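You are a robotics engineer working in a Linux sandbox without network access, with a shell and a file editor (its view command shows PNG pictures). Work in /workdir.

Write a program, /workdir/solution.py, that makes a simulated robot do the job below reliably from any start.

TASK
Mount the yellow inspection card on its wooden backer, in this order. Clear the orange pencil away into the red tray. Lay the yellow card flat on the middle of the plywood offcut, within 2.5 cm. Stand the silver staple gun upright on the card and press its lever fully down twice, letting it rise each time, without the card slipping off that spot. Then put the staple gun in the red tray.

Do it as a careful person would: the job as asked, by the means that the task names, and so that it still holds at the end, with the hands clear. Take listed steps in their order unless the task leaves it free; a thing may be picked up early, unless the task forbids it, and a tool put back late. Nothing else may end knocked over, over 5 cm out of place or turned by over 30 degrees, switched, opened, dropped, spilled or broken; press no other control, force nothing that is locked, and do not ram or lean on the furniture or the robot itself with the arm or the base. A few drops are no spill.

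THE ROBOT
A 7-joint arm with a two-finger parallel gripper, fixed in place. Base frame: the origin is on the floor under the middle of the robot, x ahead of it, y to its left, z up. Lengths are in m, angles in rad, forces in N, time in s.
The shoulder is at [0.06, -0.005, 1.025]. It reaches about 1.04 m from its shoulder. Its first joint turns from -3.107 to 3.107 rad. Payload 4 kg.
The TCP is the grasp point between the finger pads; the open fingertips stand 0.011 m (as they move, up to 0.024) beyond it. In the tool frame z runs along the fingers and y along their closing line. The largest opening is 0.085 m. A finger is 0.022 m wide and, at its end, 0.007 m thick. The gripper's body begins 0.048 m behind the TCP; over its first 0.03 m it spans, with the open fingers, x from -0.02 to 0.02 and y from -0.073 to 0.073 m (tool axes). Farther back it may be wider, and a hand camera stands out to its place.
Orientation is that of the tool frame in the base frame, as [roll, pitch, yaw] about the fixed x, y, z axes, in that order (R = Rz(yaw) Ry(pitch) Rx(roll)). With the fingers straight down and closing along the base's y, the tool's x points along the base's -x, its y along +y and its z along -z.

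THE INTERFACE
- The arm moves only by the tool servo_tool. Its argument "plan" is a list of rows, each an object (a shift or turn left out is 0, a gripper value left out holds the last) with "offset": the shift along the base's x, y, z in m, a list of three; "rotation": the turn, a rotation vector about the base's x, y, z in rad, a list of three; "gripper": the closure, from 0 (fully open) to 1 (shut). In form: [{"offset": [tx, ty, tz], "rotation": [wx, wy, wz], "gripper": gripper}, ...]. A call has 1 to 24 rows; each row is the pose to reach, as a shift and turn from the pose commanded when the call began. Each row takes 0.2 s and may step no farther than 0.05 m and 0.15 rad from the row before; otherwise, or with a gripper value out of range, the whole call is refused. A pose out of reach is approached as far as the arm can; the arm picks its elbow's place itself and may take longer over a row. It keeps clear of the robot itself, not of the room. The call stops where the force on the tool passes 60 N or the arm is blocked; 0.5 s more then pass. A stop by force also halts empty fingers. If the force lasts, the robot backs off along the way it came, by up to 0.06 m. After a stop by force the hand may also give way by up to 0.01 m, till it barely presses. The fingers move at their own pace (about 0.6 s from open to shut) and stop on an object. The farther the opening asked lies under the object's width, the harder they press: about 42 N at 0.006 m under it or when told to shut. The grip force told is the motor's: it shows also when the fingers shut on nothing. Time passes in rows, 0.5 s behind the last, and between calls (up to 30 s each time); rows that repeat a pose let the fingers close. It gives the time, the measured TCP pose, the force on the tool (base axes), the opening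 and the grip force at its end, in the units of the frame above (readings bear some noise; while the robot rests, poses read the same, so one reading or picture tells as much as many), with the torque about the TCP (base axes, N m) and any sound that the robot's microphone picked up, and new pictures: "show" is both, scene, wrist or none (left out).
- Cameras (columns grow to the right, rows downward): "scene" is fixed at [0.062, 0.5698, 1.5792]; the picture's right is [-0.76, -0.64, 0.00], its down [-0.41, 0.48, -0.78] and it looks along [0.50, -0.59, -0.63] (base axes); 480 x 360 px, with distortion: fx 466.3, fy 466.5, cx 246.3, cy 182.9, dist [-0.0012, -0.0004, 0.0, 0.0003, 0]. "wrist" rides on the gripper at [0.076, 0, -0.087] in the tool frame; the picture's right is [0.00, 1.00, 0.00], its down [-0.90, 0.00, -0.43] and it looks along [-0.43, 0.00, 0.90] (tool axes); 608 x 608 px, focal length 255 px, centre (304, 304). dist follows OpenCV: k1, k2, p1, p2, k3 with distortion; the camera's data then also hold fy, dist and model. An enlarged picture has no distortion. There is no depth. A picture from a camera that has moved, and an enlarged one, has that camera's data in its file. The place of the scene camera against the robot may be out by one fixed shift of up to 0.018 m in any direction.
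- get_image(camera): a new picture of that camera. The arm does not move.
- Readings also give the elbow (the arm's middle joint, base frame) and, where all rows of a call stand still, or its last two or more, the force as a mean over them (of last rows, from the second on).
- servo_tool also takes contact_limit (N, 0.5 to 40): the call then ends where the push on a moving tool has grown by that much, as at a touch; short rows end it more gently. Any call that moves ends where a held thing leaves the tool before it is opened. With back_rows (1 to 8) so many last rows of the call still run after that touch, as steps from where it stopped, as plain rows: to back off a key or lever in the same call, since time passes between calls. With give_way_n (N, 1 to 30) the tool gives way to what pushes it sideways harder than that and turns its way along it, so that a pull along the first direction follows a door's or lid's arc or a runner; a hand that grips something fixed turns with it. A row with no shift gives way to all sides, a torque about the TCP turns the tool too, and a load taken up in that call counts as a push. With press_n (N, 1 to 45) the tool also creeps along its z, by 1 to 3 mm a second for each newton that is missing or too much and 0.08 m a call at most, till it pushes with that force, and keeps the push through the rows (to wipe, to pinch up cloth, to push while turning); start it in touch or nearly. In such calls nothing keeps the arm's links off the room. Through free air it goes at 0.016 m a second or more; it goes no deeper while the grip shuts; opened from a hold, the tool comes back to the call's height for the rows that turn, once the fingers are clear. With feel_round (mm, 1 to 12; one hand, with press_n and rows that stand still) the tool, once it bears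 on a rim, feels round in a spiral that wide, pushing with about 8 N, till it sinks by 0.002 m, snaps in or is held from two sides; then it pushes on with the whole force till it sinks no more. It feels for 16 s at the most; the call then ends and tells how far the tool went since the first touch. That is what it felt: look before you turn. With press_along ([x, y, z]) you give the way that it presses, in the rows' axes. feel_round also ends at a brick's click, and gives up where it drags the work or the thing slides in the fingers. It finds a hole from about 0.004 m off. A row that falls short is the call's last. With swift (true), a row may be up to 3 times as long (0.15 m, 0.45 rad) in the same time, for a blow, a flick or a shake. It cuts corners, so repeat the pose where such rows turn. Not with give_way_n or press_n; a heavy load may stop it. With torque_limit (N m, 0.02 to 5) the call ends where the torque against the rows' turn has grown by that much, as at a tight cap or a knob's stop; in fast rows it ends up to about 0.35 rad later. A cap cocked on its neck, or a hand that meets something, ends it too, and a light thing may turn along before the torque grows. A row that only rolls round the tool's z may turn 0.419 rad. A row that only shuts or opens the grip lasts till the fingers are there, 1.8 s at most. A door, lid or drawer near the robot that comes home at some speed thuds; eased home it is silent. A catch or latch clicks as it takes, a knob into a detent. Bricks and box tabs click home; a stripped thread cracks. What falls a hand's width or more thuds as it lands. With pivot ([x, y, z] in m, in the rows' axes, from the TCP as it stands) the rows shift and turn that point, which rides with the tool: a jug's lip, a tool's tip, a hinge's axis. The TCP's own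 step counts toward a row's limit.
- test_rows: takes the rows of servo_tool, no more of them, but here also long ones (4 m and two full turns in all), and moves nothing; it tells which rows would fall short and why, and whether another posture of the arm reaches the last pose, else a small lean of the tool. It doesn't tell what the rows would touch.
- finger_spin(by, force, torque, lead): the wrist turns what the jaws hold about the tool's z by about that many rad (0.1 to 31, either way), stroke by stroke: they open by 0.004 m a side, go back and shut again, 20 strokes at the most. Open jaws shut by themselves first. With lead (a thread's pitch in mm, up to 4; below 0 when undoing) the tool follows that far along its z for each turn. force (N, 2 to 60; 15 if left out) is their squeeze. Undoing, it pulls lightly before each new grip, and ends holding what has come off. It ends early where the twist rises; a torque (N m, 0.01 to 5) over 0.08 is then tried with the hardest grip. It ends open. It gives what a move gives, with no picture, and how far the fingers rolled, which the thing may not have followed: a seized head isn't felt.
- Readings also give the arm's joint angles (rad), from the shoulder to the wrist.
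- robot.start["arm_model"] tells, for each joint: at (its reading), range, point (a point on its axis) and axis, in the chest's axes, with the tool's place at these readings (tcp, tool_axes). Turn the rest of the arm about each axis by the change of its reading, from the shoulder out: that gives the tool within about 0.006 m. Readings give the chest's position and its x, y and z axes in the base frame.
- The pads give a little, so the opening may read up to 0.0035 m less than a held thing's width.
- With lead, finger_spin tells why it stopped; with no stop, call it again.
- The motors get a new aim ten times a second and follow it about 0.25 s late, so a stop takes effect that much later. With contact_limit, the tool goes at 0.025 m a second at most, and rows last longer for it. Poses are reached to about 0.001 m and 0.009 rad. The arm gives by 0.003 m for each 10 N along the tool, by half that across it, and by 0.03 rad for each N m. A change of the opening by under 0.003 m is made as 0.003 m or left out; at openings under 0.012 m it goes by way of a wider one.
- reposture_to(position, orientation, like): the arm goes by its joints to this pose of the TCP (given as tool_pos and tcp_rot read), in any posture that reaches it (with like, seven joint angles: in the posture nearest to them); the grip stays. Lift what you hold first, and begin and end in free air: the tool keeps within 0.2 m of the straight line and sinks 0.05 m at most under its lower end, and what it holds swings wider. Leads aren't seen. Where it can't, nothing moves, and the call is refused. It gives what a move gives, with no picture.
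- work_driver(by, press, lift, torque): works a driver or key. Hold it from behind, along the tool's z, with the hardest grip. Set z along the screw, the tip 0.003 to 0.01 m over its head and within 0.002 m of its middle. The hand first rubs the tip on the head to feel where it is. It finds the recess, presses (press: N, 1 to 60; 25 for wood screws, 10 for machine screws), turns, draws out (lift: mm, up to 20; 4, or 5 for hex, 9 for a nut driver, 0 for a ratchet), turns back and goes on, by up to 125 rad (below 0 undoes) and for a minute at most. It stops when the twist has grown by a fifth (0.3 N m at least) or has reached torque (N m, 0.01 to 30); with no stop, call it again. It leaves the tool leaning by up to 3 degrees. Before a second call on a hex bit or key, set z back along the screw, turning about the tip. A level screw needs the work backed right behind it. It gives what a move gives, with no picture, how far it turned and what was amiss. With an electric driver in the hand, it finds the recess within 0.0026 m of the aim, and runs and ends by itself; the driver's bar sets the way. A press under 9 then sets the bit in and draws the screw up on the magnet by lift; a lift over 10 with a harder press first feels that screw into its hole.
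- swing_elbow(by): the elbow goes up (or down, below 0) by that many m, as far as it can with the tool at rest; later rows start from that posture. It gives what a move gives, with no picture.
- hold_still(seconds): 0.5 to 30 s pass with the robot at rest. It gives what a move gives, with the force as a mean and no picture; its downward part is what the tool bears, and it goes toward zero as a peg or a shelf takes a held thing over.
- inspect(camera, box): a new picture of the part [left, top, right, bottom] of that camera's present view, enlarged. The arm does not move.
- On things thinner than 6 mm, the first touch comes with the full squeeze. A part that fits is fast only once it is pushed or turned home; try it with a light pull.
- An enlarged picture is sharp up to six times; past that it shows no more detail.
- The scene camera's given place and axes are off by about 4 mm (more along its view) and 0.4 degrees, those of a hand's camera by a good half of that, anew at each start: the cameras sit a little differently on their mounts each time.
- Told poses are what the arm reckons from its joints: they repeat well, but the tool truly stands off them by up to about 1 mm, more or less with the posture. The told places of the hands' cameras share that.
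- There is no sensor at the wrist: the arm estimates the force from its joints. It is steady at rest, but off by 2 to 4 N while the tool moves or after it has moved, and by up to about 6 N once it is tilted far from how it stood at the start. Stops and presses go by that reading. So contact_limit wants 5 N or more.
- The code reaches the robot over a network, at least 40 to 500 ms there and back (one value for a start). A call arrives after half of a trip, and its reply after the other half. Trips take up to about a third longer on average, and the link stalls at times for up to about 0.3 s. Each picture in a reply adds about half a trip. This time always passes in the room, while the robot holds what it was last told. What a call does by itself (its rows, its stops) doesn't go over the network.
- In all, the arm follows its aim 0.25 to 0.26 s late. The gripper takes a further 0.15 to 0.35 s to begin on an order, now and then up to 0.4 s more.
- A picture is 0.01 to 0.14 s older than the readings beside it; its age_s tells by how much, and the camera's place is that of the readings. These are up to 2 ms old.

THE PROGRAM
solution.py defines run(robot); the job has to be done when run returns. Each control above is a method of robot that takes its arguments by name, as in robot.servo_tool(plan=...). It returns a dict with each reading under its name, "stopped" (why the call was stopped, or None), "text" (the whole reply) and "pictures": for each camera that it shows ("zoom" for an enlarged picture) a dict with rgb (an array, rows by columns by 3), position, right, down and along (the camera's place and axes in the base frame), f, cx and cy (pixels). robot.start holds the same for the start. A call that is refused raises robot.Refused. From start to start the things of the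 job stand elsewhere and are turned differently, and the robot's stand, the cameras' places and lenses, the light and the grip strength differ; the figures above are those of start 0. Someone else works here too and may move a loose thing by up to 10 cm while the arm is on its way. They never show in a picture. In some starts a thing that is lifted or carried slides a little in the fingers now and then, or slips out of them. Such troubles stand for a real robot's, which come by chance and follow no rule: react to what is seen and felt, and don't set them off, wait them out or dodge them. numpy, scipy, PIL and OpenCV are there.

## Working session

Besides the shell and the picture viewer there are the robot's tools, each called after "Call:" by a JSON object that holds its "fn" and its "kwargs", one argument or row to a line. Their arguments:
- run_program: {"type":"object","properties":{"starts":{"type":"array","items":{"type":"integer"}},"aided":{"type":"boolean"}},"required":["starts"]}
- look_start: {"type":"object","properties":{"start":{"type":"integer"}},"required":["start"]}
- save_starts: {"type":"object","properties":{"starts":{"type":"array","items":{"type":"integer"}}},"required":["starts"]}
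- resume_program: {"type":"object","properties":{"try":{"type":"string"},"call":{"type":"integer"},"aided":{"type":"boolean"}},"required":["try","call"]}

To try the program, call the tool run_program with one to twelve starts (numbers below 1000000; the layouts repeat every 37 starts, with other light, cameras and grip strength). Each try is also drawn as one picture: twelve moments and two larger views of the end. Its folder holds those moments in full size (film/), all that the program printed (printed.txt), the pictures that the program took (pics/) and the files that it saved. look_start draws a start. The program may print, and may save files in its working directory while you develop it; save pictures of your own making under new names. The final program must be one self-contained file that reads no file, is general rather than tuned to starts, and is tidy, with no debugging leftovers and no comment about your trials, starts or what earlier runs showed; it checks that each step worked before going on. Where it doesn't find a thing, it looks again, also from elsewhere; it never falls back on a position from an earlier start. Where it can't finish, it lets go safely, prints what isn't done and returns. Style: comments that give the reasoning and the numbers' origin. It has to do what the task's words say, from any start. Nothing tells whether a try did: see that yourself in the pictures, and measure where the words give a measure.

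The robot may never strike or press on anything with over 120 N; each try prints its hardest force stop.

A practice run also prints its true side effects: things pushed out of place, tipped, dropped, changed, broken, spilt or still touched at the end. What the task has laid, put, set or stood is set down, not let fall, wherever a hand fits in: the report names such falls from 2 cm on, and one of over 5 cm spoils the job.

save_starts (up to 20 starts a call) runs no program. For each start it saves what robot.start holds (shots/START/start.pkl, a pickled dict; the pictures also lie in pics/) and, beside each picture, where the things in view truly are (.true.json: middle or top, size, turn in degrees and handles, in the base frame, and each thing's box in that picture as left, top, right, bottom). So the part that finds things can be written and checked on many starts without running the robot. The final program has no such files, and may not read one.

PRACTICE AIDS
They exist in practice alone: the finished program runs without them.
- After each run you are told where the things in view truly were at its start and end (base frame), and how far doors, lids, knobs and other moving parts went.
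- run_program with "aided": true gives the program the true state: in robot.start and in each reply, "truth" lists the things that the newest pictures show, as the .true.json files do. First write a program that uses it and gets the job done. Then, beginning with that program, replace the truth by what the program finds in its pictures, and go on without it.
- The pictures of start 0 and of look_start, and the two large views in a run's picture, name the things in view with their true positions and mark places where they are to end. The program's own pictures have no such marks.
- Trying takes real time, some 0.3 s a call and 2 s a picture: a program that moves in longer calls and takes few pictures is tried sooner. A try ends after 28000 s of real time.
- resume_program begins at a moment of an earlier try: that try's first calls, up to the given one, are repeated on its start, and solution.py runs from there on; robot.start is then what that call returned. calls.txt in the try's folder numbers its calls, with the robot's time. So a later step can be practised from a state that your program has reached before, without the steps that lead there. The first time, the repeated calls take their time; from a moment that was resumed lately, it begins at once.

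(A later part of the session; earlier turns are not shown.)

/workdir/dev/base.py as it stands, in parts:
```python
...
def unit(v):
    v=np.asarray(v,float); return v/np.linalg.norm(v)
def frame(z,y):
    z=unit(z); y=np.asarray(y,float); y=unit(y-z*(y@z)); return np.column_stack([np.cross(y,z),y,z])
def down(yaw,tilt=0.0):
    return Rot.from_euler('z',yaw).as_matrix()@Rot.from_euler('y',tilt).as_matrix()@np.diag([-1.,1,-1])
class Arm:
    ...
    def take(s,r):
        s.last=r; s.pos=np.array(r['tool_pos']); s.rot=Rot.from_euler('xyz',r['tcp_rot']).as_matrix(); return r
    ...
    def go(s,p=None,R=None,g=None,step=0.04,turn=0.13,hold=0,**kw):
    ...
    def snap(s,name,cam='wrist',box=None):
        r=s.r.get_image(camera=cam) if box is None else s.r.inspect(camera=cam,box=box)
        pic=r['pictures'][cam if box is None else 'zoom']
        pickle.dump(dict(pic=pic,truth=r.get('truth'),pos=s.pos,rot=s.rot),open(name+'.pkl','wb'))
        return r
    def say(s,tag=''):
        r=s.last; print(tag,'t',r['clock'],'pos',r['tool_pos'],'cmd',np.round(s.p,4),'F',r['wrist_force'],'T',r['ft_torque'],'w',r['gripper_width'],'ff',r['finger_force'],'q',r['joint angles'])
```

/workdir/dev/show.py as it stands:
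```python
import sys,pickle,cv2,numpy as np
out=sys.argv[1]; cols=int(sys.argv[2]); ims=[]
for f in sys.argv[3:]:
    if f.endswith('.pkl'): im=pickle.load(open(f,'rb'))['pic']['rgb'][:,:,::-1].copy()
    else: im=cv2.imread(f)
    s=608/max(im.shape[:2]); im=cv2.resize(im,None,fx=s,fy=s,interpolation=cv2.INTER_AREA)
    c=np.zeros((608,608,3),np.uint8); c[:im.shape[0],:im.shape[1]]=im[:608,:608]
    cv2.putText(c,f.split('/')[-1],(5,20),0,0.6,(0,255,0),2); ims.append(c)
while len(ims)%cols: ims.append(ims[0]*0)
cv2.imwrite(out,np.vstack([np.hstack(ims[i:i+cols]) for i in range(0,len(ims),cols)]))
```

View /workdir/view/a.png

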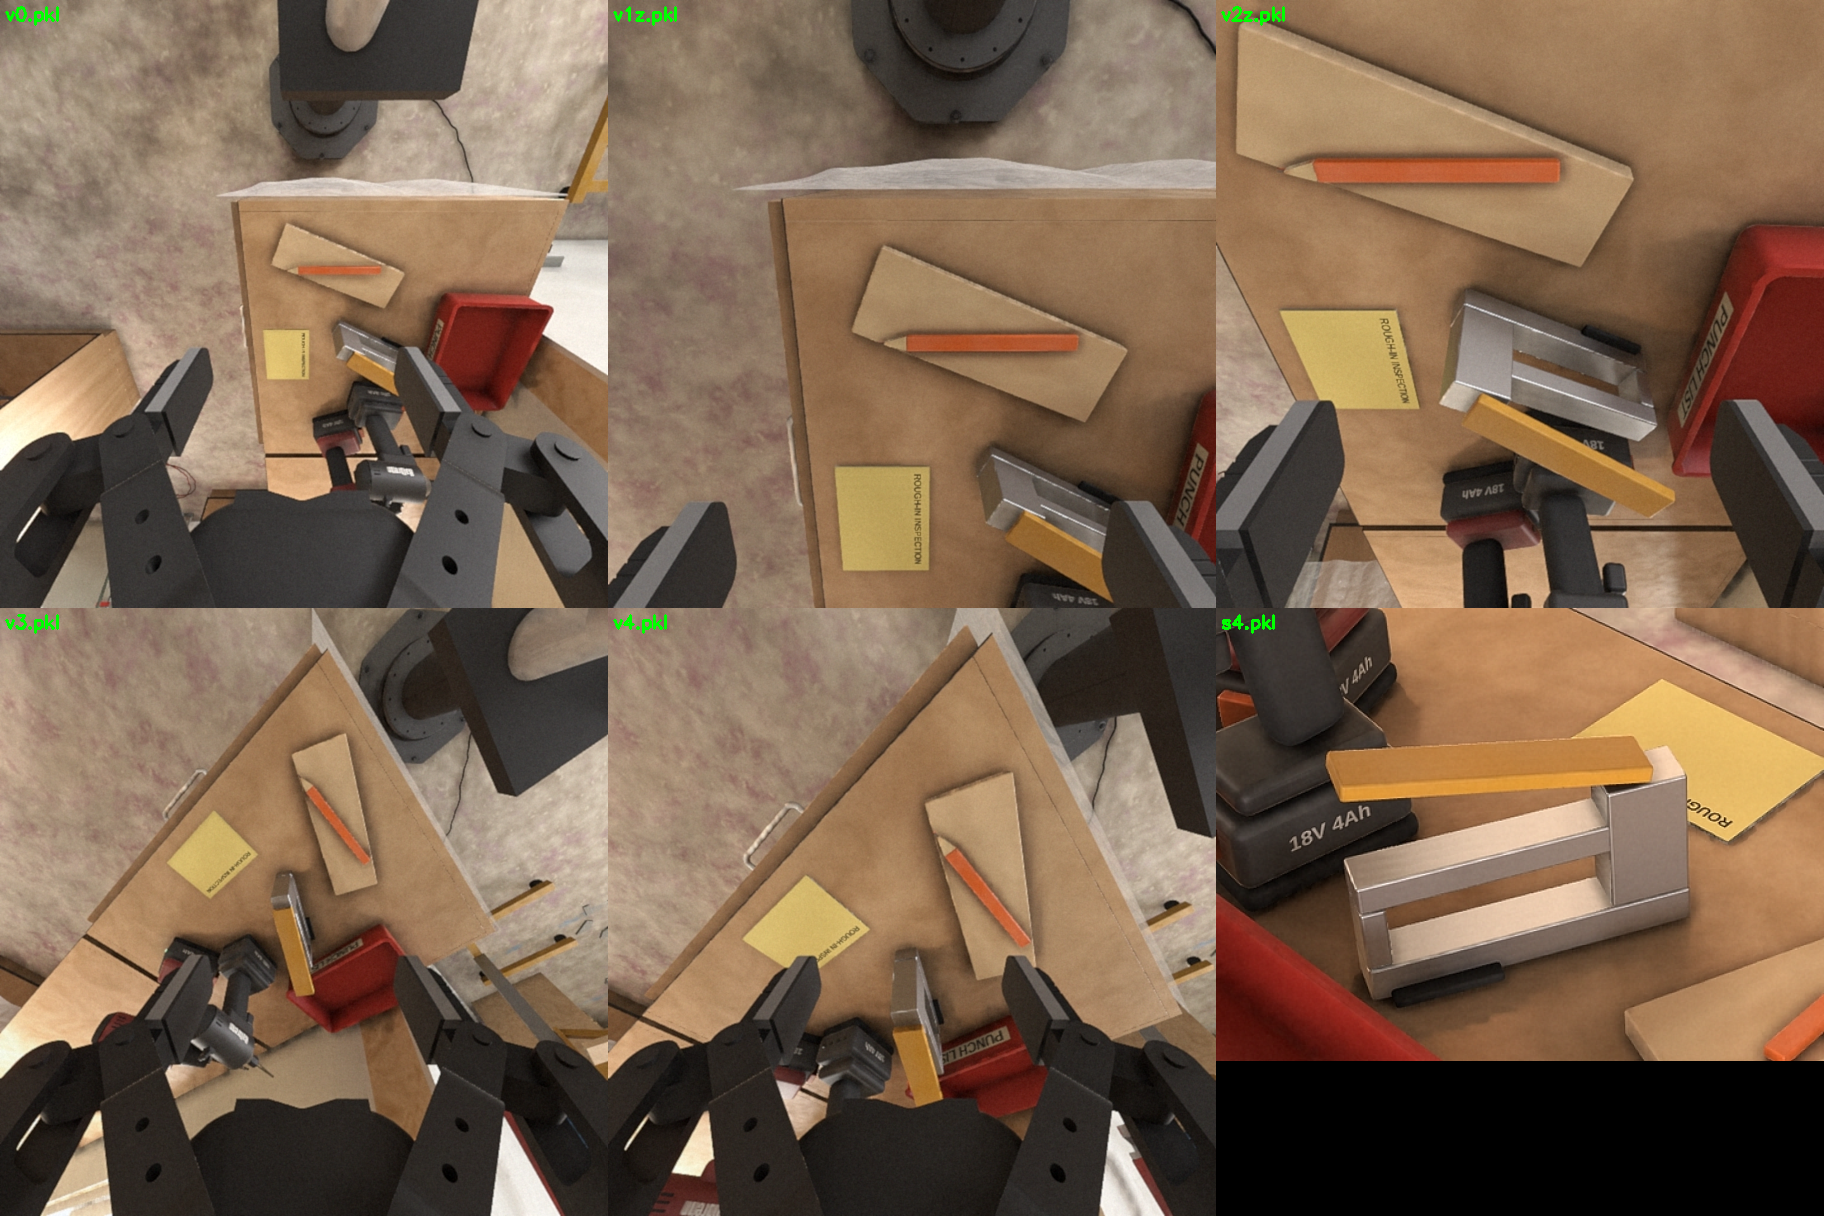

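```bash
cd /workdir; cat > dev/kin.py <<'E'
class Kin:
    def __init__(s,start):
        m=start['arm_model']; s.at=np.array(m['at']); s.lo,s.hi=np.array(m['range']).T
        c=np.array(start['chest position']); A=np.array(start['chest axes']).T
        s.point=np.array(m['point'])@A.T+c; s.axis=np.array([unit(A@a) for a in m['axis']])
        s.tcp=A@np.array(m['tcp'])+c; s.R0=Rot.from_matrix(A@np.array(m['tool_axes']).T).as_matrix()
        s.K=np.array([np.cross(np.eye(3),a) for a in s.axis]); s.K2=s.K@s.K
    def fk(s,q):
        d=(q-s.at)[:,None,None]; T=np.eye(3)+np.sin(d)*s.K+(1-np.cos(d))*s.K2
        R=np.eye(3); t=np.zeros(3); P=np.empty((7,3)); W=np.empty((7,3))
        for i in range(7):
            P[i]=R@s.point[i]+t; W[i]=R@s.axis[i]; R=R@T[i]; t=P[i]-R@s.point[i]
        return R@s.tcp+t,R@s.R0,P,W
    def ik(s,p,R,q,pref=None,n=60):
        q=np.array(q,float)
        for k in range(n):
            tp,tR,P,W=s.fk(q); e=np.r_[p-tp,0.3*Rot.from_matrix(R@tR.T).as_rotvec()]
            J=np.vstack([np.cross(W,tp-P).T,0.3*W.T]); Ji=J.T@np.linalg.inv(J@J.T+1e-4*np.eye(6))
            dq=Ji@e
            if pref is not None and k<n-10: dq+=(np.eye(7)-Ji@J)@(pref-q)*0.3
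            elif e@e<1e-8: break
            q=np.clip(q+dq*min(1,0.4/max(1e-9,abs(dq).max())),s.lo+0.03,s.hi-0.03)
        return q,np.linalg.norm(e)
E
cat > dev/t1.py <<'E'
exec(open('dev/base.py').read()); exec(open('dev/kin.py').read())
np.set_printoptions(precision=3,suppress=True,linewidth=150)
d=pickle.load(open('shots/0/start.pkl','rb')); k=Kin(d)
print(k.fk(np.zeros(7)))
for q in ([-0.26, 0.168, -0.016, 0.918, 0.002, 2.058, -2.897],[-2.876, -0.461, -2.098, 1.379, -0.508, 1.524, -1.534]): print(k.fk(np.array(q))[:2])
for s in range(0,37,3):
    d=pickle.load(open(f'shots/{s}/start.pkl','rb')); print(d['joint angles'],d['arm_model']['range'][3],d['arm_model']['point'][1])
rng=np.random.default_rng(0)
for az in (30,45,60,75):
  for sgn in (1,-1):
    z=[np.cos(np.radians(az)),np.sin(np.radians(az)),0]; R=frame(z,[0,0,sgn]); out=[]
    for q5 in (-1.5,1.5):
      for q7 in (-2,0,2):
        q0=np.array([-0.8,0.9,0,1.2,q5,1.2,q7]); q,e=k.ik(np.array([0.65,-0.23,0.88]),R,q0,np.array([-0.8,0.9,0,1.2,q5,1.2,q7]))
        if e<1e-3: print(az,sgn,R[:,0],q,k.fk(q)[2][3])
E
python3 dev/t1.py
```

```text
(array([0.06 , 0.001, 2.069]), array([[-1., -0.,  0.],
       [ 0., -1.,  0.],
       [ 0.,  0.,  1.]]), array([[ 0.06 , -0.   ,  0.896],
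       [ 0.06 , -0.005,  1.025],
       [ 0.06 , -0.012,  1.235],
       [ 0.06 , -0.005,  1.446],
       [ 0.06 ,  0.001,  1.654],
       [ 0.06 ,  0.001,  1.76 ],
       [ 0.06 ,  0.001,  1.927]]), array([[ 0.,  0.,  1.],
       [ 0.,  1.,  0.],
       [ 0., -0., -1.],
       [ 0.,  1., -0.],
       [-0., -0., -1.],
       [ 0.,  1., -0.],
       [-0., -0., -1.]]))
(array([ 0.397, -0.084,  1.277]), array([[-1.   ,  0.001, -0.002],
       [ 0.001,  1.   ,  0.002],
       [ 0.002,  0.002, -1.   ]]))
(array([ 0.499, -0.118,  1.074]), array([[-0.654, -0.753,  0.075],
       [-0.748,  0.658,  0.084],
       [-0.113, -0.002, -0.994]]))
[-0.037, 0.04, 0.625, 1.292, -0.024, 1.817, -2.487] [0.03491, 2.53073] [0.0598, -0.0054, 0.0]
[0.213, 0.021, -0.075, 1.4, 0.002, 1.721, 2.854] [0.03491, 2.53073] [0.0611, -0.0053, 0.0]
[-0.75, 0.145, -1.316, 1.372, 0.143, 1.73, 2.602] [0.03491, 2.53073] [0.0563, -0.0039, 0.0]
[2.14, -0.264, 1.421, 1.307, 0.272, 1.862, 2.498] [0.03491, 2.53073] [0.0645, 0.0029, 0.0]
[2.039, -0.328, 1.326, 1.429, 0.325, 1.782, 2.487] [0.03491, 2.53073] [0.0648, 0.0024, 0.0]
[0.37, 0.26, -0.255, 1.058, 0.066, 1.829, 2.543] [0.03491, 2.53073] [0.0619, -0.005, 0.0]
[0.34, 0.021, -0.003, 1.401, 0.0, 1.721, 2.798] [0.03491, 2.53073] [0.0618, -0.0051, 0.0]
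[-0.068, 0.01, 0.291, 1.408, -0.005, 1.719, -2.782] [0.03491, 2.53073] [0.0596, -0.0054, 0.0]
[0.611, 0.25, -0.084, 1.133, 0.021, 1.761, 2.452] [0.03491, 2.53073] [0.0631, -0.0044, 0.0]
[1.812, -0.389, 1.274, 1.435, 0.38, 1.806, 2.677] [0.03491, 2.53073] [0.0652, 0.0013, 0.0]
[-1.086, 0.401, -1.745, 1.382, 0.407, 1.813, 2.571] [0.03491, 2.53073] [0.0552, -0.0025, 0.0]
[0.855, 0.103, 0.031, 1.065, -0.003, 1.972, 2.314] [0.03491, 2.53073] [0.0641, -0.0035, 0.0]
[1.862, -0.389, 1.278, 1.436, 0.384, 1.808, 2.628] [0.03491, 2.53073] [0.0651, 0.0015, 0.0]
30 1 [-0.5    0.866  0.   ] [-0.957  1.215 -0.129  1.58  -1.658  1.411 -1.905] [ 0.283 -0.325  1.172]
30 1 [-0.5    0.866  0.   ] [-0.984  1.22  -0.173  1.579 -1.633  1.377 -1.902] [ 0.274 -0.332  1.171]
30 1 [-0.5    0.866  0.   ] [-1.401  1.511 -0.957  1.56   2.137 -0.721  1.054] [ 0.123 -0.415  1.055]
30 1 [-0.5    0.866  0.   ] [-1.496  2.099 -1.787  1.556  0.811  0.596  2.819] [ 0.074 -0.367  0.818]
30 -1 [ 0.5   -0.866  0.   ] [-0.83   1.205  0.073  1.586 -1.774  1.569  1.213] [ 0.321 -0.294  1.175]
30 -1 [ 0.5   -0.866  0.   ] [-0.931  1.211 -0.088  1.581 -1.682  1.444  1.233] [ 0.291 -0.319  1.174]
30 -1 [ 0.5   -0.866  0.   ] [-0.97   1.217 -0.151  1.58  -1.646  1.394  1.239] [ 0.278 -0.328  1.172]
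30 -1 [ 0.5   -0.866  0.   ] [-1.334  1.423 -0.801  1.562  1.959 -0.854 -1.994] [ 0.15  -0.406  1.092]
30 -1 [ 0.5   -0.866  0.   ] [-1.518  1.992 -1.631  1.555  0.51   0.511 -0.099] [ 0.068 -0.387  0.859]
45 1 [-0.707  0.707  0.   ] [-0.924  1.299 -0.084  1.246 -1.429  1.57  -2.173] [ 0.3   -0.327  1.138]
45 1 [-0.707  0.707  0.   ] [-0.898  1.296 -0.032  1.247 -1.468  1.604 -2.169] [ 0.308 -0.32   1.139]
45 1 [-0.707  0.707  0.   ] [-1.204  1.429 -0.686  1.229  2.216 -1.193  0.812] [ 0.203 -0.391  1.088]
45 -1 [ 0.707 -0.707  0.   ] [-1.063  1.339 -0.365  1.237 -1.212  1.389  0.922] [ 0.254 -0.36   1.124]
45 -1 [ 0.707 -0.707  0.   ] [-0.95   1.304 -0.136  1.243 -1.39   1.536  0.962] [ 0.291 -0.333  1.137]
45 -1 [ 0.707 -0.707  0.   ] [-0.911  1.298 -0.057  1.245 -1.449  1.588  0.97 ] [ 0.304 -0.323  1.139]
45 -1 [ 0.707 -0.707  0.   ] [-1.151  1.388 -0.559  1.231  2.095 -1.269 -2.279] [ 0.223 -0.38   1.105]
45 -1 [ 0.707 -0.707  0.   ] [-1.388  1.852 -1.534  1.219  0.158  0.939  0.161] [ 0.122 -0.401  0.914]
45 -1 [ 0.707 -0.707  0.   ] [-1.108  1.361 -0.462  1.235 -1.131  1.328  0.896] [ 0.238 -0.37   1.115]
60 1 [-0.866  0.5    0.   ] [-0.863  1.444 -0.026  0.81  -1.334  1.814 -2.433] [ 0.327 -0.321  1.078]
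60 1 [-0.866  0.5    0.   ] [-0.84   1.443  0.04   0.812 -1.392  1.843 -2.427] [ 0.334 -0.315  1.078]
60 1 [-0.866  0.5    0.   ] [-1.     1.49  -0.449  0.797  2.183 -1.638  0.628] [ 0.281 -0.356  1.062]
60 -1 [ 0.866 -0.5    0.   ] [-0.946  1.465 -0.275  0.802 -1.115  1.707  0.669] [ 0.3   -0.343  1.071]
60 -1 [ 0.866 -0.5    0.   ] [-0.883  1.448 -0.086  0.807 -1.282  1.787  0.701] [ 0.321 -0.326  1.077]
60 -1 [ 0.866 -0.5    0.   ] [-0.852  1.444  0.006  0.81  -1.363  1.828  0.711] [ 0.331 -0.318  1.078]
60 -1 [ 0.866 -0.5    0.   ] [-1.166  1.879 -1.751  0.783  0.331  1.442  0.095] [ 0.207 -0.376  0.903]
60 -1 [ 0.866 -0.5    0.   ] [-1.173  1.756 -1.391  0.783 -0.033  1.425  0.26 ] [ 0.211 -0.387  0.954]
```

```bash
cd /workdir; cat >> dev/base.py <<'E'
CAMP=np.array([0.076,0,-0.087]); CAMT=np.arctan2(0.4287,0.9035)
def campose(eye,target,up):
    """tool pose putting the wrist camera at eye looking at target; up = picture-up hint"""
    al=unit(np.array(target,float)-eye); dn=-np.array(up,float); dn=unit(dn-al*(dn@al)); rt=np.cross(dn,al)
    C=np.column_stack([rt,dn,al]); s,c=np.sin(CAMT),np.cos(CAMT)
    T=np.column_stack([[0,1,0],[-c,0,-s],[-s,0,c]]); R=C@T.T
    return np.array(eye)-R@CAMP,R
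def proj(pic,P):
    d=np.atleast_2d(P)-pic['position']; z=d@pic['along']
    return np.c_[pic['cx']+pic['f']*(d@pic['right'])/z,pic['cy']+pic.get('fy',pic['f'])*(d@pic['down'])/z]
def jump(a,k,p,R,tag=''):
    q0=np.array(a.last['joint angles']); best=None
    for q5 in (0,-1.5,1.5):
      for q7 in (-2,0,2):
        az=np.arctan2(*(np.array(p)-0.3*R[:,2]-[0.06,0,0])[1::-1])
        pref=np.array([az,0.5,0,1.2,q5,1.5,q7]); q,e=k.ik(np.array(p),R,pref,pref)
        c=np.abs(q-q0).sum()+3*abs(q[2])+(10 if q[5]<0 else 0)
        if e<1e-3 and (best is None or c<best[0]): best=(c,q)
    if best is None: print('no ik',tag); return
    t=a.last['clock']
    try: r=a.take(a.r.reposture_to(position=list(map(float,p)),orientation=Rot.from_matrix(R).as_euler('xyz').tolist(),like=best[1].tolist()))
    except a.r.Refused as e: print('refused',tag,e); return
    a.p=a.pos.copy(); a.R=a.rot.copy()
    print(tag,'dt',round(r['clock']-t,1),'dq',np.abs(best[1]-q0).max().round(2),'like',best[1].round(3),'got',r['joint angles'],'err',(a.pos-p).round(4),r['stopped'])
def zoom(a,name,P,half,cam='wrist'):
    r=a.r.get_image(camera=cam); pic=r['pictures'][cam]; u=proj(pic,P)[0]; h=half*pic['f']/np.linalg.norm(np.array(P)-pic['position'])
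    H,W=pic['rgb'].shape[:2]
    a.snap(name,cam,[int(max(0,u[0]-h)),int(max(0,u[1]-h)),int(min(W,u[0]+h)),int(min(H,u[1]+h))])
E
cat dev/base.py dev/kin.py > solution.py; cat >> solution.py <<'E'
def run(robot):
    a=Arm(robot); k=Kin(robot.start)
    G=[0.59,0.03,0.95]
    jump(a,k,[0.42,-0.1,1.15],down(0.4),'h'); print(a.last['text'])
    for i,yaw in enumerate((0.4,1.2,2.0,2.8)):
        jump(a,k,[0.42,-0.1,1.1],down(yaw),'h'); zoom(a,f'hand{i}',a.pos+[0,0,0.1],0.16,'scene')
    a.go(g=1,hold=5); a.say(); zoom(a,f'hand4',a.pos+[0,0,0.05],0.1,'scene'); a.snap('closed')
    a.go(g=0.5,hold=5); a.say(); a.snap('half')
    a.go(g=0,hold=5)
    jump(a,k,*campose([0.50,0.0,1.30],[0.55,0,0.88],[-1,0.5,0]),'top'); a.snap('t0'); zoom(a,'g0',G,0.11); zoom(a,'p0',[0.42,-0.02,0.9],0.14)
    jump(a,k,*campose([0.36,0.03,1.10],G,[-1,0,1]),'side'); a.snap('t1'); zoom(a,'g1',G,0.11)
    jump(a,k,*campose([0.50,-0.25,1.15],G,[0,0,1]),'front'); a.snap('t2'); zoom(a,'g2',G,0.11)
    jump(a,k,*campose([0.50,-0.40,1.05],[0.6,-0.19,0.86],[0,0,1]),'edge'); a.snap('t3'); zoom(a,'e3',[0.6,-0.19,0.86],0.12)
    jump(a,k,*campose([0.55,-0.40,1.25],[0.75,0.3,1.2],[0,0,1]),'cab'); a.snap('t4')
    jump(a,k,*campose([0.35,-0.25,1.25],[0.75,0.3,1.2],[0,0,1]),'cab'); a.snap('t5')
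    jump(a,k,*campose([0.60,-0.19,1.20],[0.6,-0.19,0.88],[0,-1,0]),'edgetop'); a.snap('t6'); zoom(a,'e6',[0.6,-0.19,0.86],0.12)
E
```

```text
(no output)
```

Call:
{"fn": "run_program", "kwargs": {
  "starts": [13]
}}

```text
start 13: the program ran to its end; ended at 79 s after 43 calls; force stops 0; side effects: none; picture: runs/004_start13/film.png
truly, at the start (base frame, m): carpenter pencil middle [0.42, -0.031, 0.902], turned -90.0 degrees; punch list tray top [0.59, 0.25, 0.884], turned 0.0 degrees; inspection placard middle [0.649, -0.136, 0.881], turned 0.0 degrees; plywood offcut middle [0.42, -0.019, 0.889], turned -112.0 degrees; staple gun middle [0.59, 0.03, 0.93], turned -90.0 degrees; staple gun lever middle [0.59, 0.04, 1.003], turned to -0.0 degrees (shut 0.0, open 17.0); punch list tray middle [0.59, 0.25, 0.91], turned 0.0 degrees; impact driver direction switch middle [0.744, 0.049, 1.126], turned to 0.0 degrees (shut 0.0, open 50.0); impact driver chuck middle [0.759, 0.134, 1.088], turned to -0.0 degrees (shut 0.0, open 360.0); impact driver middle [0.748, 0.07, 1.028], turned 80.0 degrees; impact driver trigger middle [0.756, 0.116, 1.029], slid to -0.0 (shut 0.0, open 0.008); cordless drill chuck middle [0.822, 0.071, 1.088], turned to 0.0 degrees (shut 0.0, open 360.0); battery pack release button middle [0.76, 0.142, 0.921], turned to -0.0 degrees (shut 0.0, open 14.0); battery pack middle [0.75, 0.083, 0.909], turned 80.0 degrees
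truly, at the end (base frame, m): carpenter pencil middle [0.42, -0.031, 0.902], turned -90.0 degrees; punch list tray top [0.59, 0.25, 0.884], turned 0.0 degrees; inspection placard middle [0.649, -0.136, 0.881], turned 0.0 degrees; plywood offcut middle [0.42, -0.019, 0.889], turned -112.0 degrees; staple gun middle [0.59, 0.03, 0.93], turned -90.0 degrees; staple gun lever middle [0.59, 0.04, 1.003], turned to -0.0 degrees (shut 0.0, open 17.0); impact driver middle [0.748, 0.07, 1.028], turned 80.0 degrees; cordless drill direction switch middle [0.86, -0.033, 1.126], turned to -0.0 degrees (shut 0.0, open 50.0); cordless drill middle [0.852, -0.012, 1.028], turned 110.0 degrees; cordless drill chuck middle [0.822, 0.071, 1.088], turned to 0.0 degrees (shut 0.0, open 360.0); battery pack middle [0.75, 0.083, 0.909], turned 80.0 degrees; battery pack middle [0.848, -0.001, 0.909], turned 110.0 degrees; battery pack release button middle [0.828, 0.056, 0.921], turned to -0.0 degrees (shut 0.0, open 14.0); end cabinet top drawer middle [0.64, -0.025, 0.714], slid to 0.0 (shut 0.0, open 0.4); drawer pull middle [0.62, -0.074, 0.648], turned 2.0 degrees
truly, parts that move: staple gun lever turns from 0 (shut) to 17 (open) degrees: -0 at the start, -0 to -0 on the way, -0 at the end; impact driver direction switch turns from 0 (shut) to 50 (open) degrees: 0 at the start, 0 to 0 on the way, 0 at the end; impact driver chuck turns from 0 (shut) to 360 (open) degrees: -0 at the start, -0 to -0 on the way, -0 at the end; impact driver trigger slides from 0 (shut) to 8 (open) mm: -0 at the start, -0 to -0 on the way, -0 at the end; cordless drill chuck turns from 0 (shut) to 360 (open) degrees: 0 at the start, 0 to 0 on the way, 0 at the end; battery pack release button turns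 from 0 (shut) to 14 (open) degrees: -0 at the start, -0 to -0 on the way, -0 at the end; cordless drill direction switch turns from 0 (shut) to 50 (open) degrees: -0 at the start, -0 to -0 on the way, -0 at the end; cordless drill trigger slides from 0 (shut) to 8 (open) mm: -0 at the start, -0 to -0 on the way, -0 at the end
h dt 15.4 dq 5.03 like [-0.245  0.142  0.036  1.371 -0.005  1.629 -2.461] got [-0.173, 0.14, 0.124, 1.372, -0.019, 1.63, -2.443] err [0.     0.0002 0.0004] None
clock: 15.4
tool_pos: [0.42, -0.0998, 1.1504]
tcp_rot: [3.14, 0.002, -2.739]
wrist_force: [-0.8, 0.8, -0.5]
ft_torque: [0.19, -0.07, -0.1]
gripper_width: 0.0853
finger_force: 0.1
joint angles: [-0.173, 0.14, 0.124, 1.372, -0.019, 1.63, -2.443]
elbow: [0.1181, -0.016, 1.4412]
chest position: [0.0002, 0.0001, 1.0248]
chest axes: [[1.0, 0.0, 0.0], [0.0, 1.0, 0.0], [0.0, 0.0, 1.0]]
h dt 1.6 dq 0.16 like [-0.245  0.144  0.035  1.528 -0.005  1.47  -2.461] got [-0.171, 0.143, 0.124, 1.529, -0.021, 1.471, -2.442] err [0.0002 0.0002 0.0003] None
h dt 4.4 dq 0.78 like [-0.255  0.144  0.023  1.527 -0.003  1.47  -1.663] got [-0.227, 0.141, 0.058, 1.529, -0.01, 1.47, -1.653] err [ 0.     -0.0002  0.0007] None
h dt 4.5 dq 0.79 like [-2.670e-01  1.450e-01  9.000e-03  1.527e+00 -1.000e-03  1.470e+00
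 -8.650e-01] got [-0.283, 0.147, -0.009, 1.524, -0.002, 1.473, -0.866] err [0.0001 0.0002 0.0003] None
h dt 4.4 dq 0.8 like [-2.770e-01  1.450e-01 -3.000e-03  1.527e+00  1.000e-03  1.470e+00
 -6.700e-02] got [-0.281, 0.148, -0.01, 1.522, 0.003, 1.475, -0.072] err [0.0001 0.0002 0.0003] None
 t 34.3 pos [0.4201, -0.0999, 1.1004] cmd [ 0.4201 -0.0998  1.1003] F [0.2, -0.3, -0.5] T [0.03, 0.09, -0.22] w 0.0 ff 24.9 q [-0.281, 0.148, -0.01, 1.522, 0.003, 1.475, -0.073]
 t 38.3 pos [0.4201, -0.0999, 1.1004] cmd [ 0.4201 -0.0998  1.1003] F [0.0, -0.3, -0.4] T [0.03, 0.07, -0.22] w 0.0429 ff 0.1 q [-0.281, 0.148, -0.01, 1.522, 0.003, 1.475, -0.073]
no ik top
no ik side
front dt 12.2 dq 2.36 like [-0.924  0.919 -0.033  1.229 -1.068  1.947  2.285] got [-0.951, 0.927, -0.091, 1.222, -1.04, 1.923, 2.271] err [ 0.0001 -0.0007 -0.0002] None
edge dt 4.1 dq 0.59 like [-1.091  1.299 -0.096  0.632 -1.001  2.004  2.107] got [-1.089, 1.307, -0.098, 0.616, -1.002, 2.012, 2.098] err [ 0.0001 -0.0001 -0.0004] None
no ik cab
cab dt 6.4 dq 1.25 like [-1.419  0.71  -0.418  1.868 -1.279  1.922  2.437] got [-1.408, 0.705, -0.401, 1.866, -1.279, 1.93, 2.436] err [-0.0001  0.0003 -0.0005] None
edgetop dt 13.2 dq 3.99 like [-0.071  0.569 -0.041  1.037  0.465  1.524 -1.553] got [-0.058, 0.572, -0.017, 1.031, 0.454, 1.527, -1.545] err [-0.0003 -0.0002 -0.0003] None
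```

```bash
cd /workdir; R=runs/004_start13; python3 dev/show.py view/a.png 3 $R/hand0.pkl $R/hand2.pkl $R/hand4.pkl $R/g2.pkl $R/e3.pkl $R/t5.pkl
```

```text
(no output)
```

View /workdir/view/a.png

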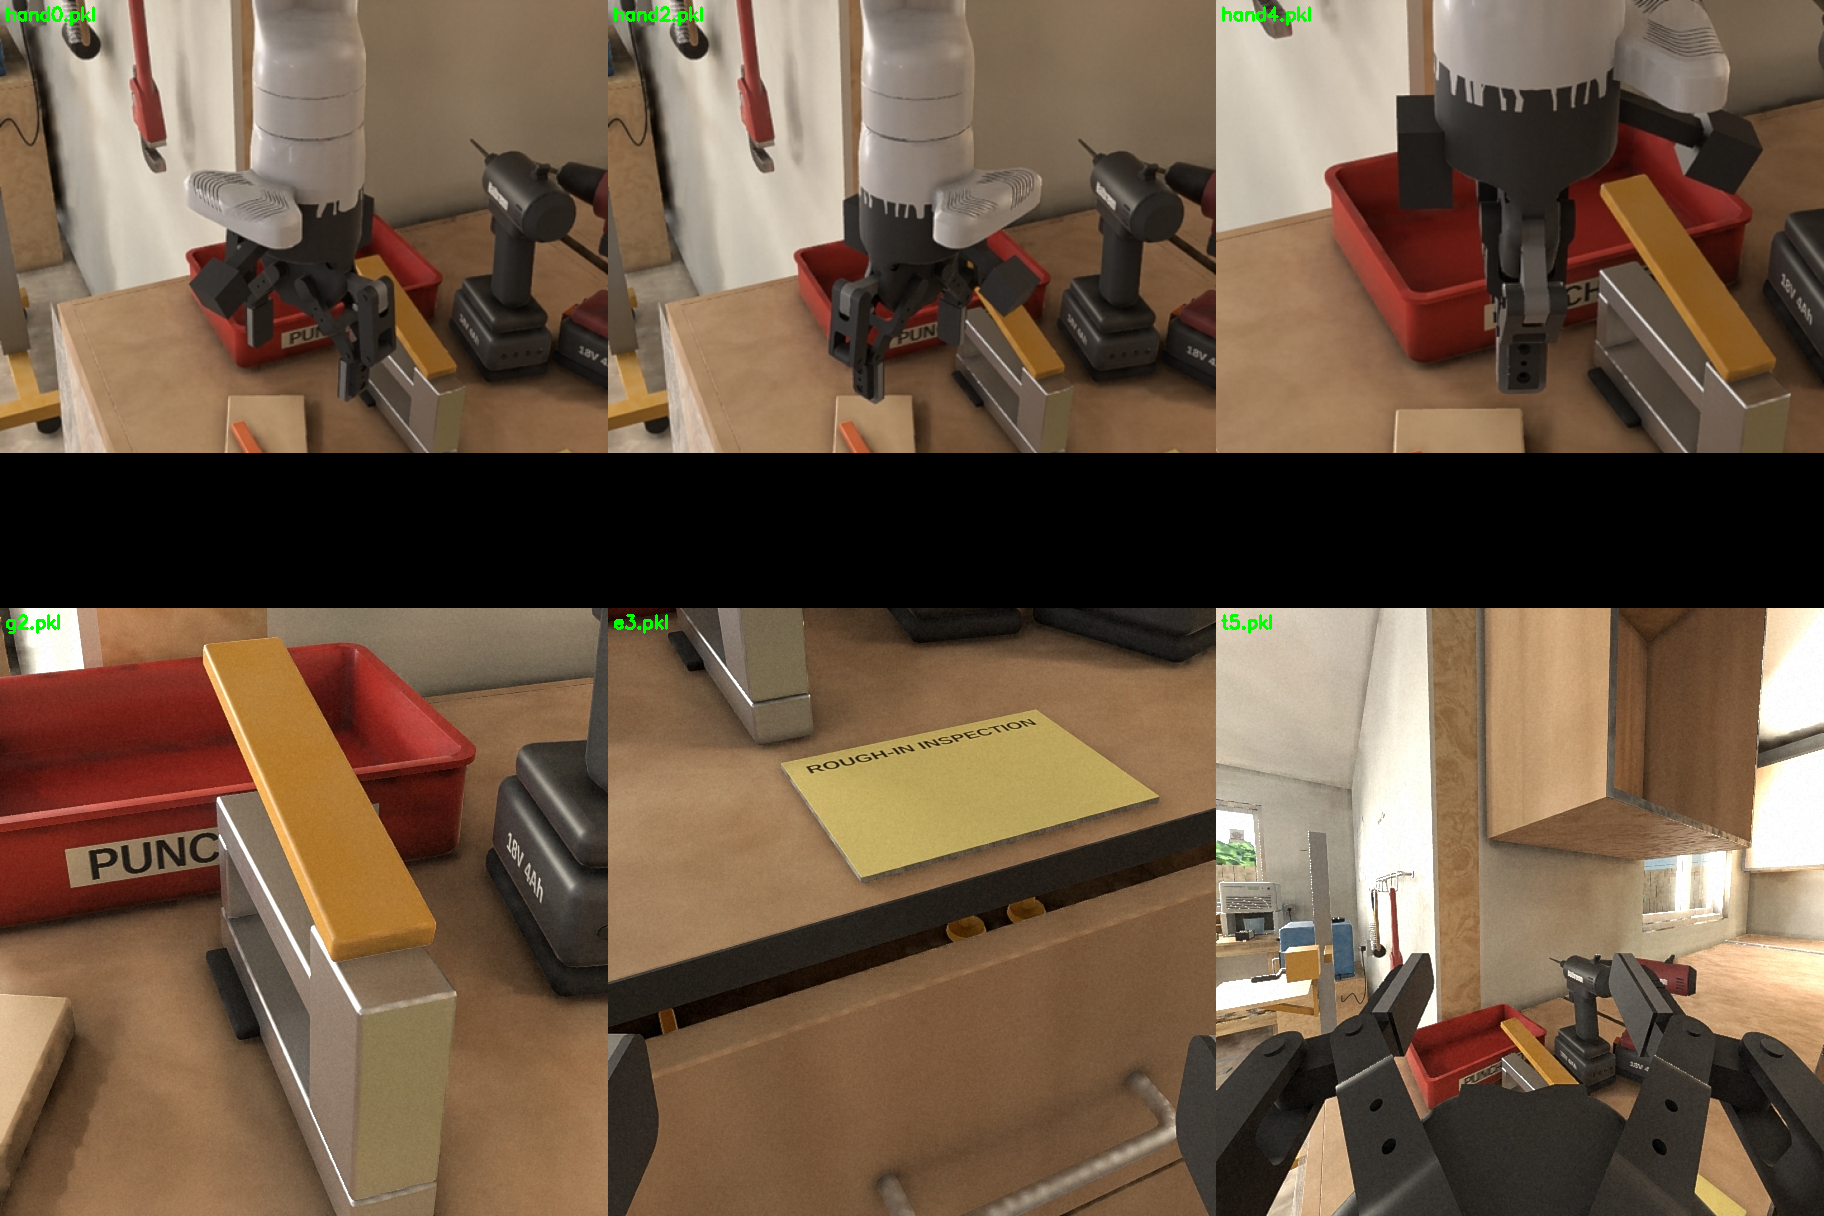

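```bash
cd /workdir; cat > dev/meas.py <<'E'
exec(open('dev/base.py').read())
np.set_printoptions(precision=4,suppress=True,linewidth=150)
def L(f): return pickle.load(open(f,'rb'))['pic']
def ray(pic,u,v): return np.array(pic['position']),unit(pic['along']+pic['right']*(u-pic['cx'])/pic['f']+pic['down']*(v-pic['cy'])/pic.get('fy',pic['f']))
def hit(pic,u,v,ax,val):
    o,d=ray(pic,u,v); return o+d*(val-o[ax])/d[ax]
def tri(rays):
    A=sum(np.eye(3)-np.outer(d,d) for o,d in rays); b=sum((np.eye(3)-np.outer(d,d))@o for o,d in rays); p=np.linalg.solve(A,b)
    return p,[round(float(np.linalg.norm(np.cross(p-o,d))),4) for o,d in rays]
def ingun(r,c,yaw):
    R=Rot.from_euler('z',-yaw,degrees=True).as_matrix(); return R@(r[0]-c),R@r[1]
E
cat > dev/t2.py <<'E'
exec(open('dev/meas.py').read())
g2=L('runs/004_start13/g2.pkl'); v2=L('runs/003_start0/v2z.pkl')
A=lambda u,v: ingun(ray(g2,u,v),[0.59,0.03,0.88],-90); B=lambda u,v: ingun(ray(v2,u-1216,v),[0.641,0.06,0.88],-118)
M=lambda r:(r[0]*[1,-1,1],r[1]*[1,-1,1])
print('lever rear',tri([A(203,40),M(A(280,30))]),tri([A(203,40),B(1675,497)]))
print('lever front',tri([A(335,340),M(A(435,320))]),tri([A(335,340),B(1474,401)]))
print('head front',tri([A(357,398),M(A(455,385))]),tri([A(357,398),B(1442,381)]))
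print('bar rear',tri([A(217,190),B(1655,424)]))
e3=L('runs/004_start13/e3.pkl')
for u,v in ((781,763),(1036,710),(1158,797),(862,877)): print('card',hit(e3,u-608,v-608,2,0.883))
for u,v in ((608,980),(1215,812)): print('edge',hit(e3,u-608,v-608,2,0.88))
print('band bottom',hit(e3,0,1020-608,1,-0.2))
for y in (-0.2,-0.22):print('drawer top',hit(e3,700-608,1030-608,1,y),hit(e3,700-608,1050-608,1,y))
t5=L('runs/004_start13/t5.pkl')
print('wall foot',hit(g2,600,685-608,2,0.88),hit(g2,420,698-608,2,0.88))
for y in (0.38,0.4,0.42):
    p=hit(t5,1488-1216,838-608,1,y); print('cab back corner',p, 'front',hit(t5,1608-1216,797-608,2,p[2]),'post',hit(t5,1437-1216,1000-608,1,y))
for n,pts in (('hand0',[]),):
    pass
E
python3 dev/t2.py;  R=runs/004_start13; python3 dev/show.py view/a.png 3 $R/t6.pkl $R/closed.pkl $R/half.pkl
```

```text
lever rear (array([-0.0812, -0.0153,  0.1435]), [0.0004, 0.0004]) (array([-0.098 , -0.0117,  0.1377]), [0.0004, 0.0004])
lever front (array([ 0.0737, -0.015 ,  0.1097]), [0.0002, 0.0002]) (array([ 0.0708, -0.0136,  0.1086]), [0.0011, 0.0011])
head front (array([ 0.0903, -0.0141,  0.1005]), [0.001, 0.001]) (array([ 0.0956, -0.0167,  0.1053]), [0.0009, 0.0009])
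bar rear (array([-0.095 , -0.01  ,  0.0723]), [0.0006, 0.0006])
card [ 0.5799 -0.0904  0.883 ]
card [ 0.7166 -0.0922  0.883 ]
card [ 0.7161 -0.1892  0.883 ]
card [ 0.58   -0.1881  0.883 ]
edge [ 0.4871 -0.2007  0.88  ]
edge [ 0.7336 -0.2056  0.88  ]
band bottom [ 0.4829 -0.2     0.8626]
drawer top [ 0.5104 -0.2     0.8446] [ 0.5086 -0.2     0.8346]
drawer top [ 0.5095 -0.22    0.8651] [ 0.5078 -0.22    0.8561]
wall foot [0.9232 0.3532 0.88  ] [0.7848 0.3699 0.88  ]
cab back corner [0.6981 0.38   1.396 ] front [0.7022 0.0024 1.396 ] post [0.5469 0.38   0.9768]
cab back corner [0.7091 0.4    1.4006] front [0.7133 0.0104 1.4006] post [0.5531 0.4    0.9681]
cab back corner [0.7201 0.42   1.4053] front [0.7244 0.0184 1.4053] post [0.5593 0.42   0.9594]
```

View /workdir/view/a.png

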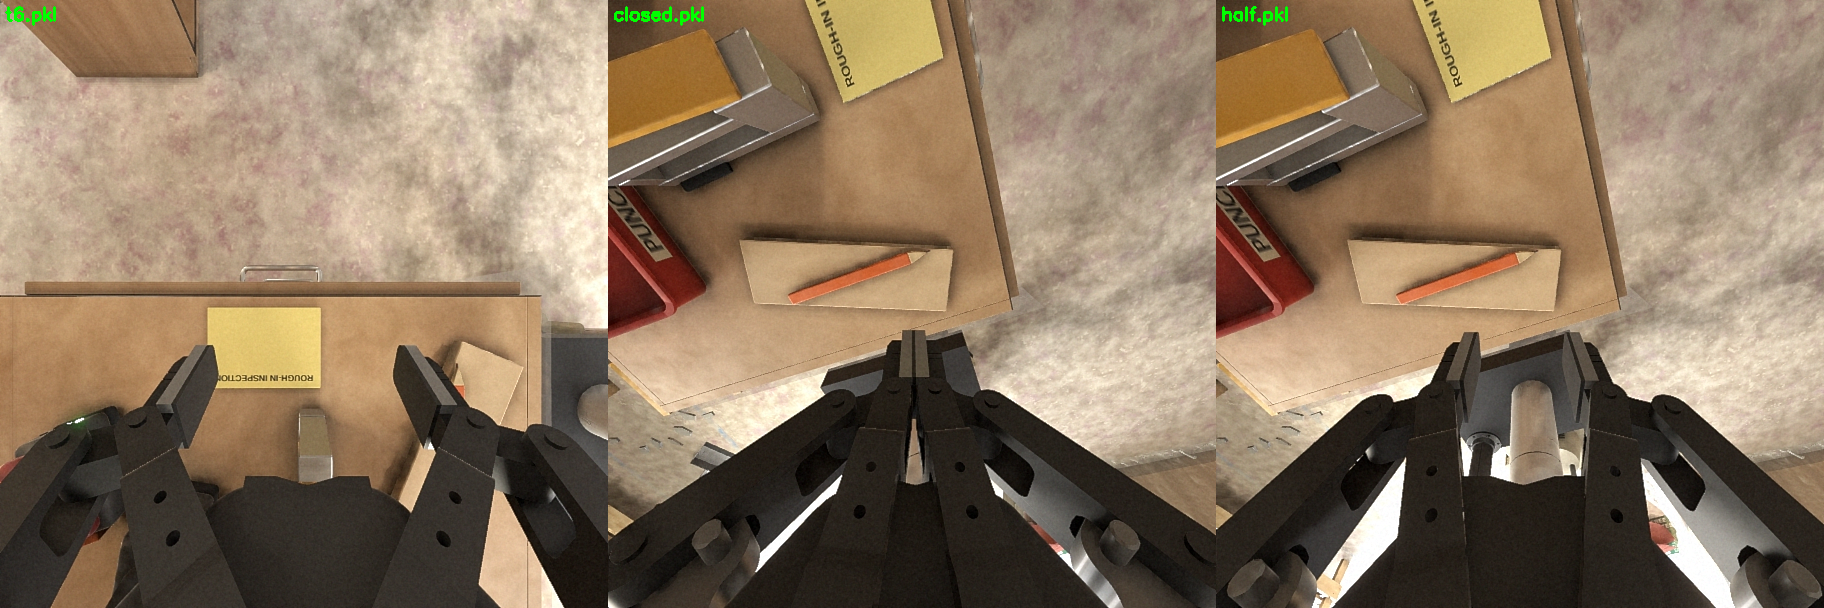

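```bash
cd /workdir; cat >> dev/base.py <<'E'
def tr(a,name,look=True):
    r=a.r.get_image(camera='scene') if look else a.last
    for t in r['truth']:
        if t['name']==name: return t
def rel(a,rows,**kw):
    plan=[]
    for r in rows:
        d=dict(offset=[float(x) for x in r[0]])
        if len(r)>1: d['rotation']=[float(x) for x in r[1]]
        if len(r)>2: d['gripper']=r[2]
        plan.append(d)
    r=a.take(a.r.servo_tool(plan=plan,**kw)); a.p=a.pos.copy(); a.R=a.rot.copy(); return r
def extra(r):
    keep=[l for l in r['text'].split('\n') if l.split(':')[0] not in ('clock','tool_pos','tcp_rot','wrist_force','ft_torque','gripper_width','finger_force','joint angles','elbow','chest position','chest axes')]
    return keep,r['stopped']
def touch(a,depth,step=0.002,lim=6):
    n=int(depth/step)
    while n>0:
        m=min(n,24); r=rel(a,[([0,0,-step*(i+1)],) for i in range(m)],contact_limit=lim); n-=m
        if r['stopped']: break
    return r
E
cat dev/base.py dev/kin.py > solution.py; cat >> solution.py <<'E'
def run(robot):
    a=Arm(robot); k=Kin(robot.start)
    C=np.array([0.649,-0.136,0.883])
    def card(): t=tr(a,'inspection placard'); print('   card',t['centre'],t['yaw'],t['tilt'])
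    jump(a,k,[0.5,-0.16,1.15],down(np.pi/2),'h')
    a.go(C+[0,-0.0,0.15],g=0.1); a.say('over'); a.go(C+[0,0,0.035]); a.say('low')
    r=touch(a,0.04); a.say('touch'); print(extra(r))
    r=rel(a,[([0,0,0],[0,0,0])]*3,press_n=8); a.say('press'); print(extra(r)); card()
    r=rel(a,[([0,0,0],[0,0,0.05*(i+1)]) for i in range(10)],press_n=8); a.say('twist .5'); print(extra(r)); card()
    r=rel(a,[([0,-0.005*(i+1),0],) for i in range(6)],press_n=8); a.say('drag -30'); print(extra(r)); card()
    r=rel(a,[([0,0.005*(i+1),0],[0,0,-0.08*(i+1)]) for i in range(6)],press_n=4); a.say('back'); print(extra(r)); card()
    a.snap('c0')
    rel(a,[([0,0,0.02*(i+1)],) for i in range(5)]); a.say('up'); card()
    a.go([0.56,-0.16,1.10],g=1)
    G=np.array([0.59,0.03,0.88])
    a.go([0.56,0.03,1.10],down(np.pi/2)); a.say(); a.snap('gtop'); zoom(a,'gtopz',G+[0,0,0.1],0.11)
    a.go(G+[0,0.05,0.175]); a.say('over lever')
    for i in range(22):
        r=rel(a,[([0,0,-0.004],)]*3); t=tr(a,'staple gun lever',False) or tr(a,'staple gun lever')
        print(i,r['tool_pos'],r['wrist_force'],'lever',t['now'],extra(r))
        if r['stopped'] or r['wrist_force'][2]>52 or r['wrist_force'][2]<-52: break
    zoom(a,'press',G+[0,0,0.1],0.13,'scene'); print(tr(a,'staple gun'))
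    r=rel(a,[([0,0,0.01*(i+1)],) for i in range(10)]); print(extra(r),tr(a,'staple gun lever')['now'])
    a.go(g=0.3,hold=4)
    a.go(G+[0,-0.01,0.19],down(np.pi/2)); a.go(G+[0,-0.01,0.088],step=0.02); a.say('at gun'); print(tr(a,'staple gun lever')['now'])
    a.go(g=1,hold=5); a.say('closed'); print(tr(a,'staple gun'),tr(a,'staple gun lever')['now']); zoom(a,'grip',G+[0,0,0.1],0.1,'scene'); a.snap('gripw')
    a.go(a.p+[0,0,0.03],step=0.01,hold=4); a.say('lifted'); print(tr(a,'staple gun'),tr(a,'staple gun lever')['now'])
    a.go(a.p+[-0.1,-0.05,0.03],down(np.pi/2+0.9),hold=4); a.say('moved'); print(tr(a,'staple gun'),tr(a,'staple gun lever')['now']); zoom(a,'side',a.pos,0.12,'scene')
    a.go(a.p,down(np.pi/2-0.6),hold=4); a.say('moved'); print(tr(a,'staple gun'),tr(a,'staple gun lever')['now']); zoom(a,'side2',a.pos,0.12,'scene')
E
```

```text
(no output)
```

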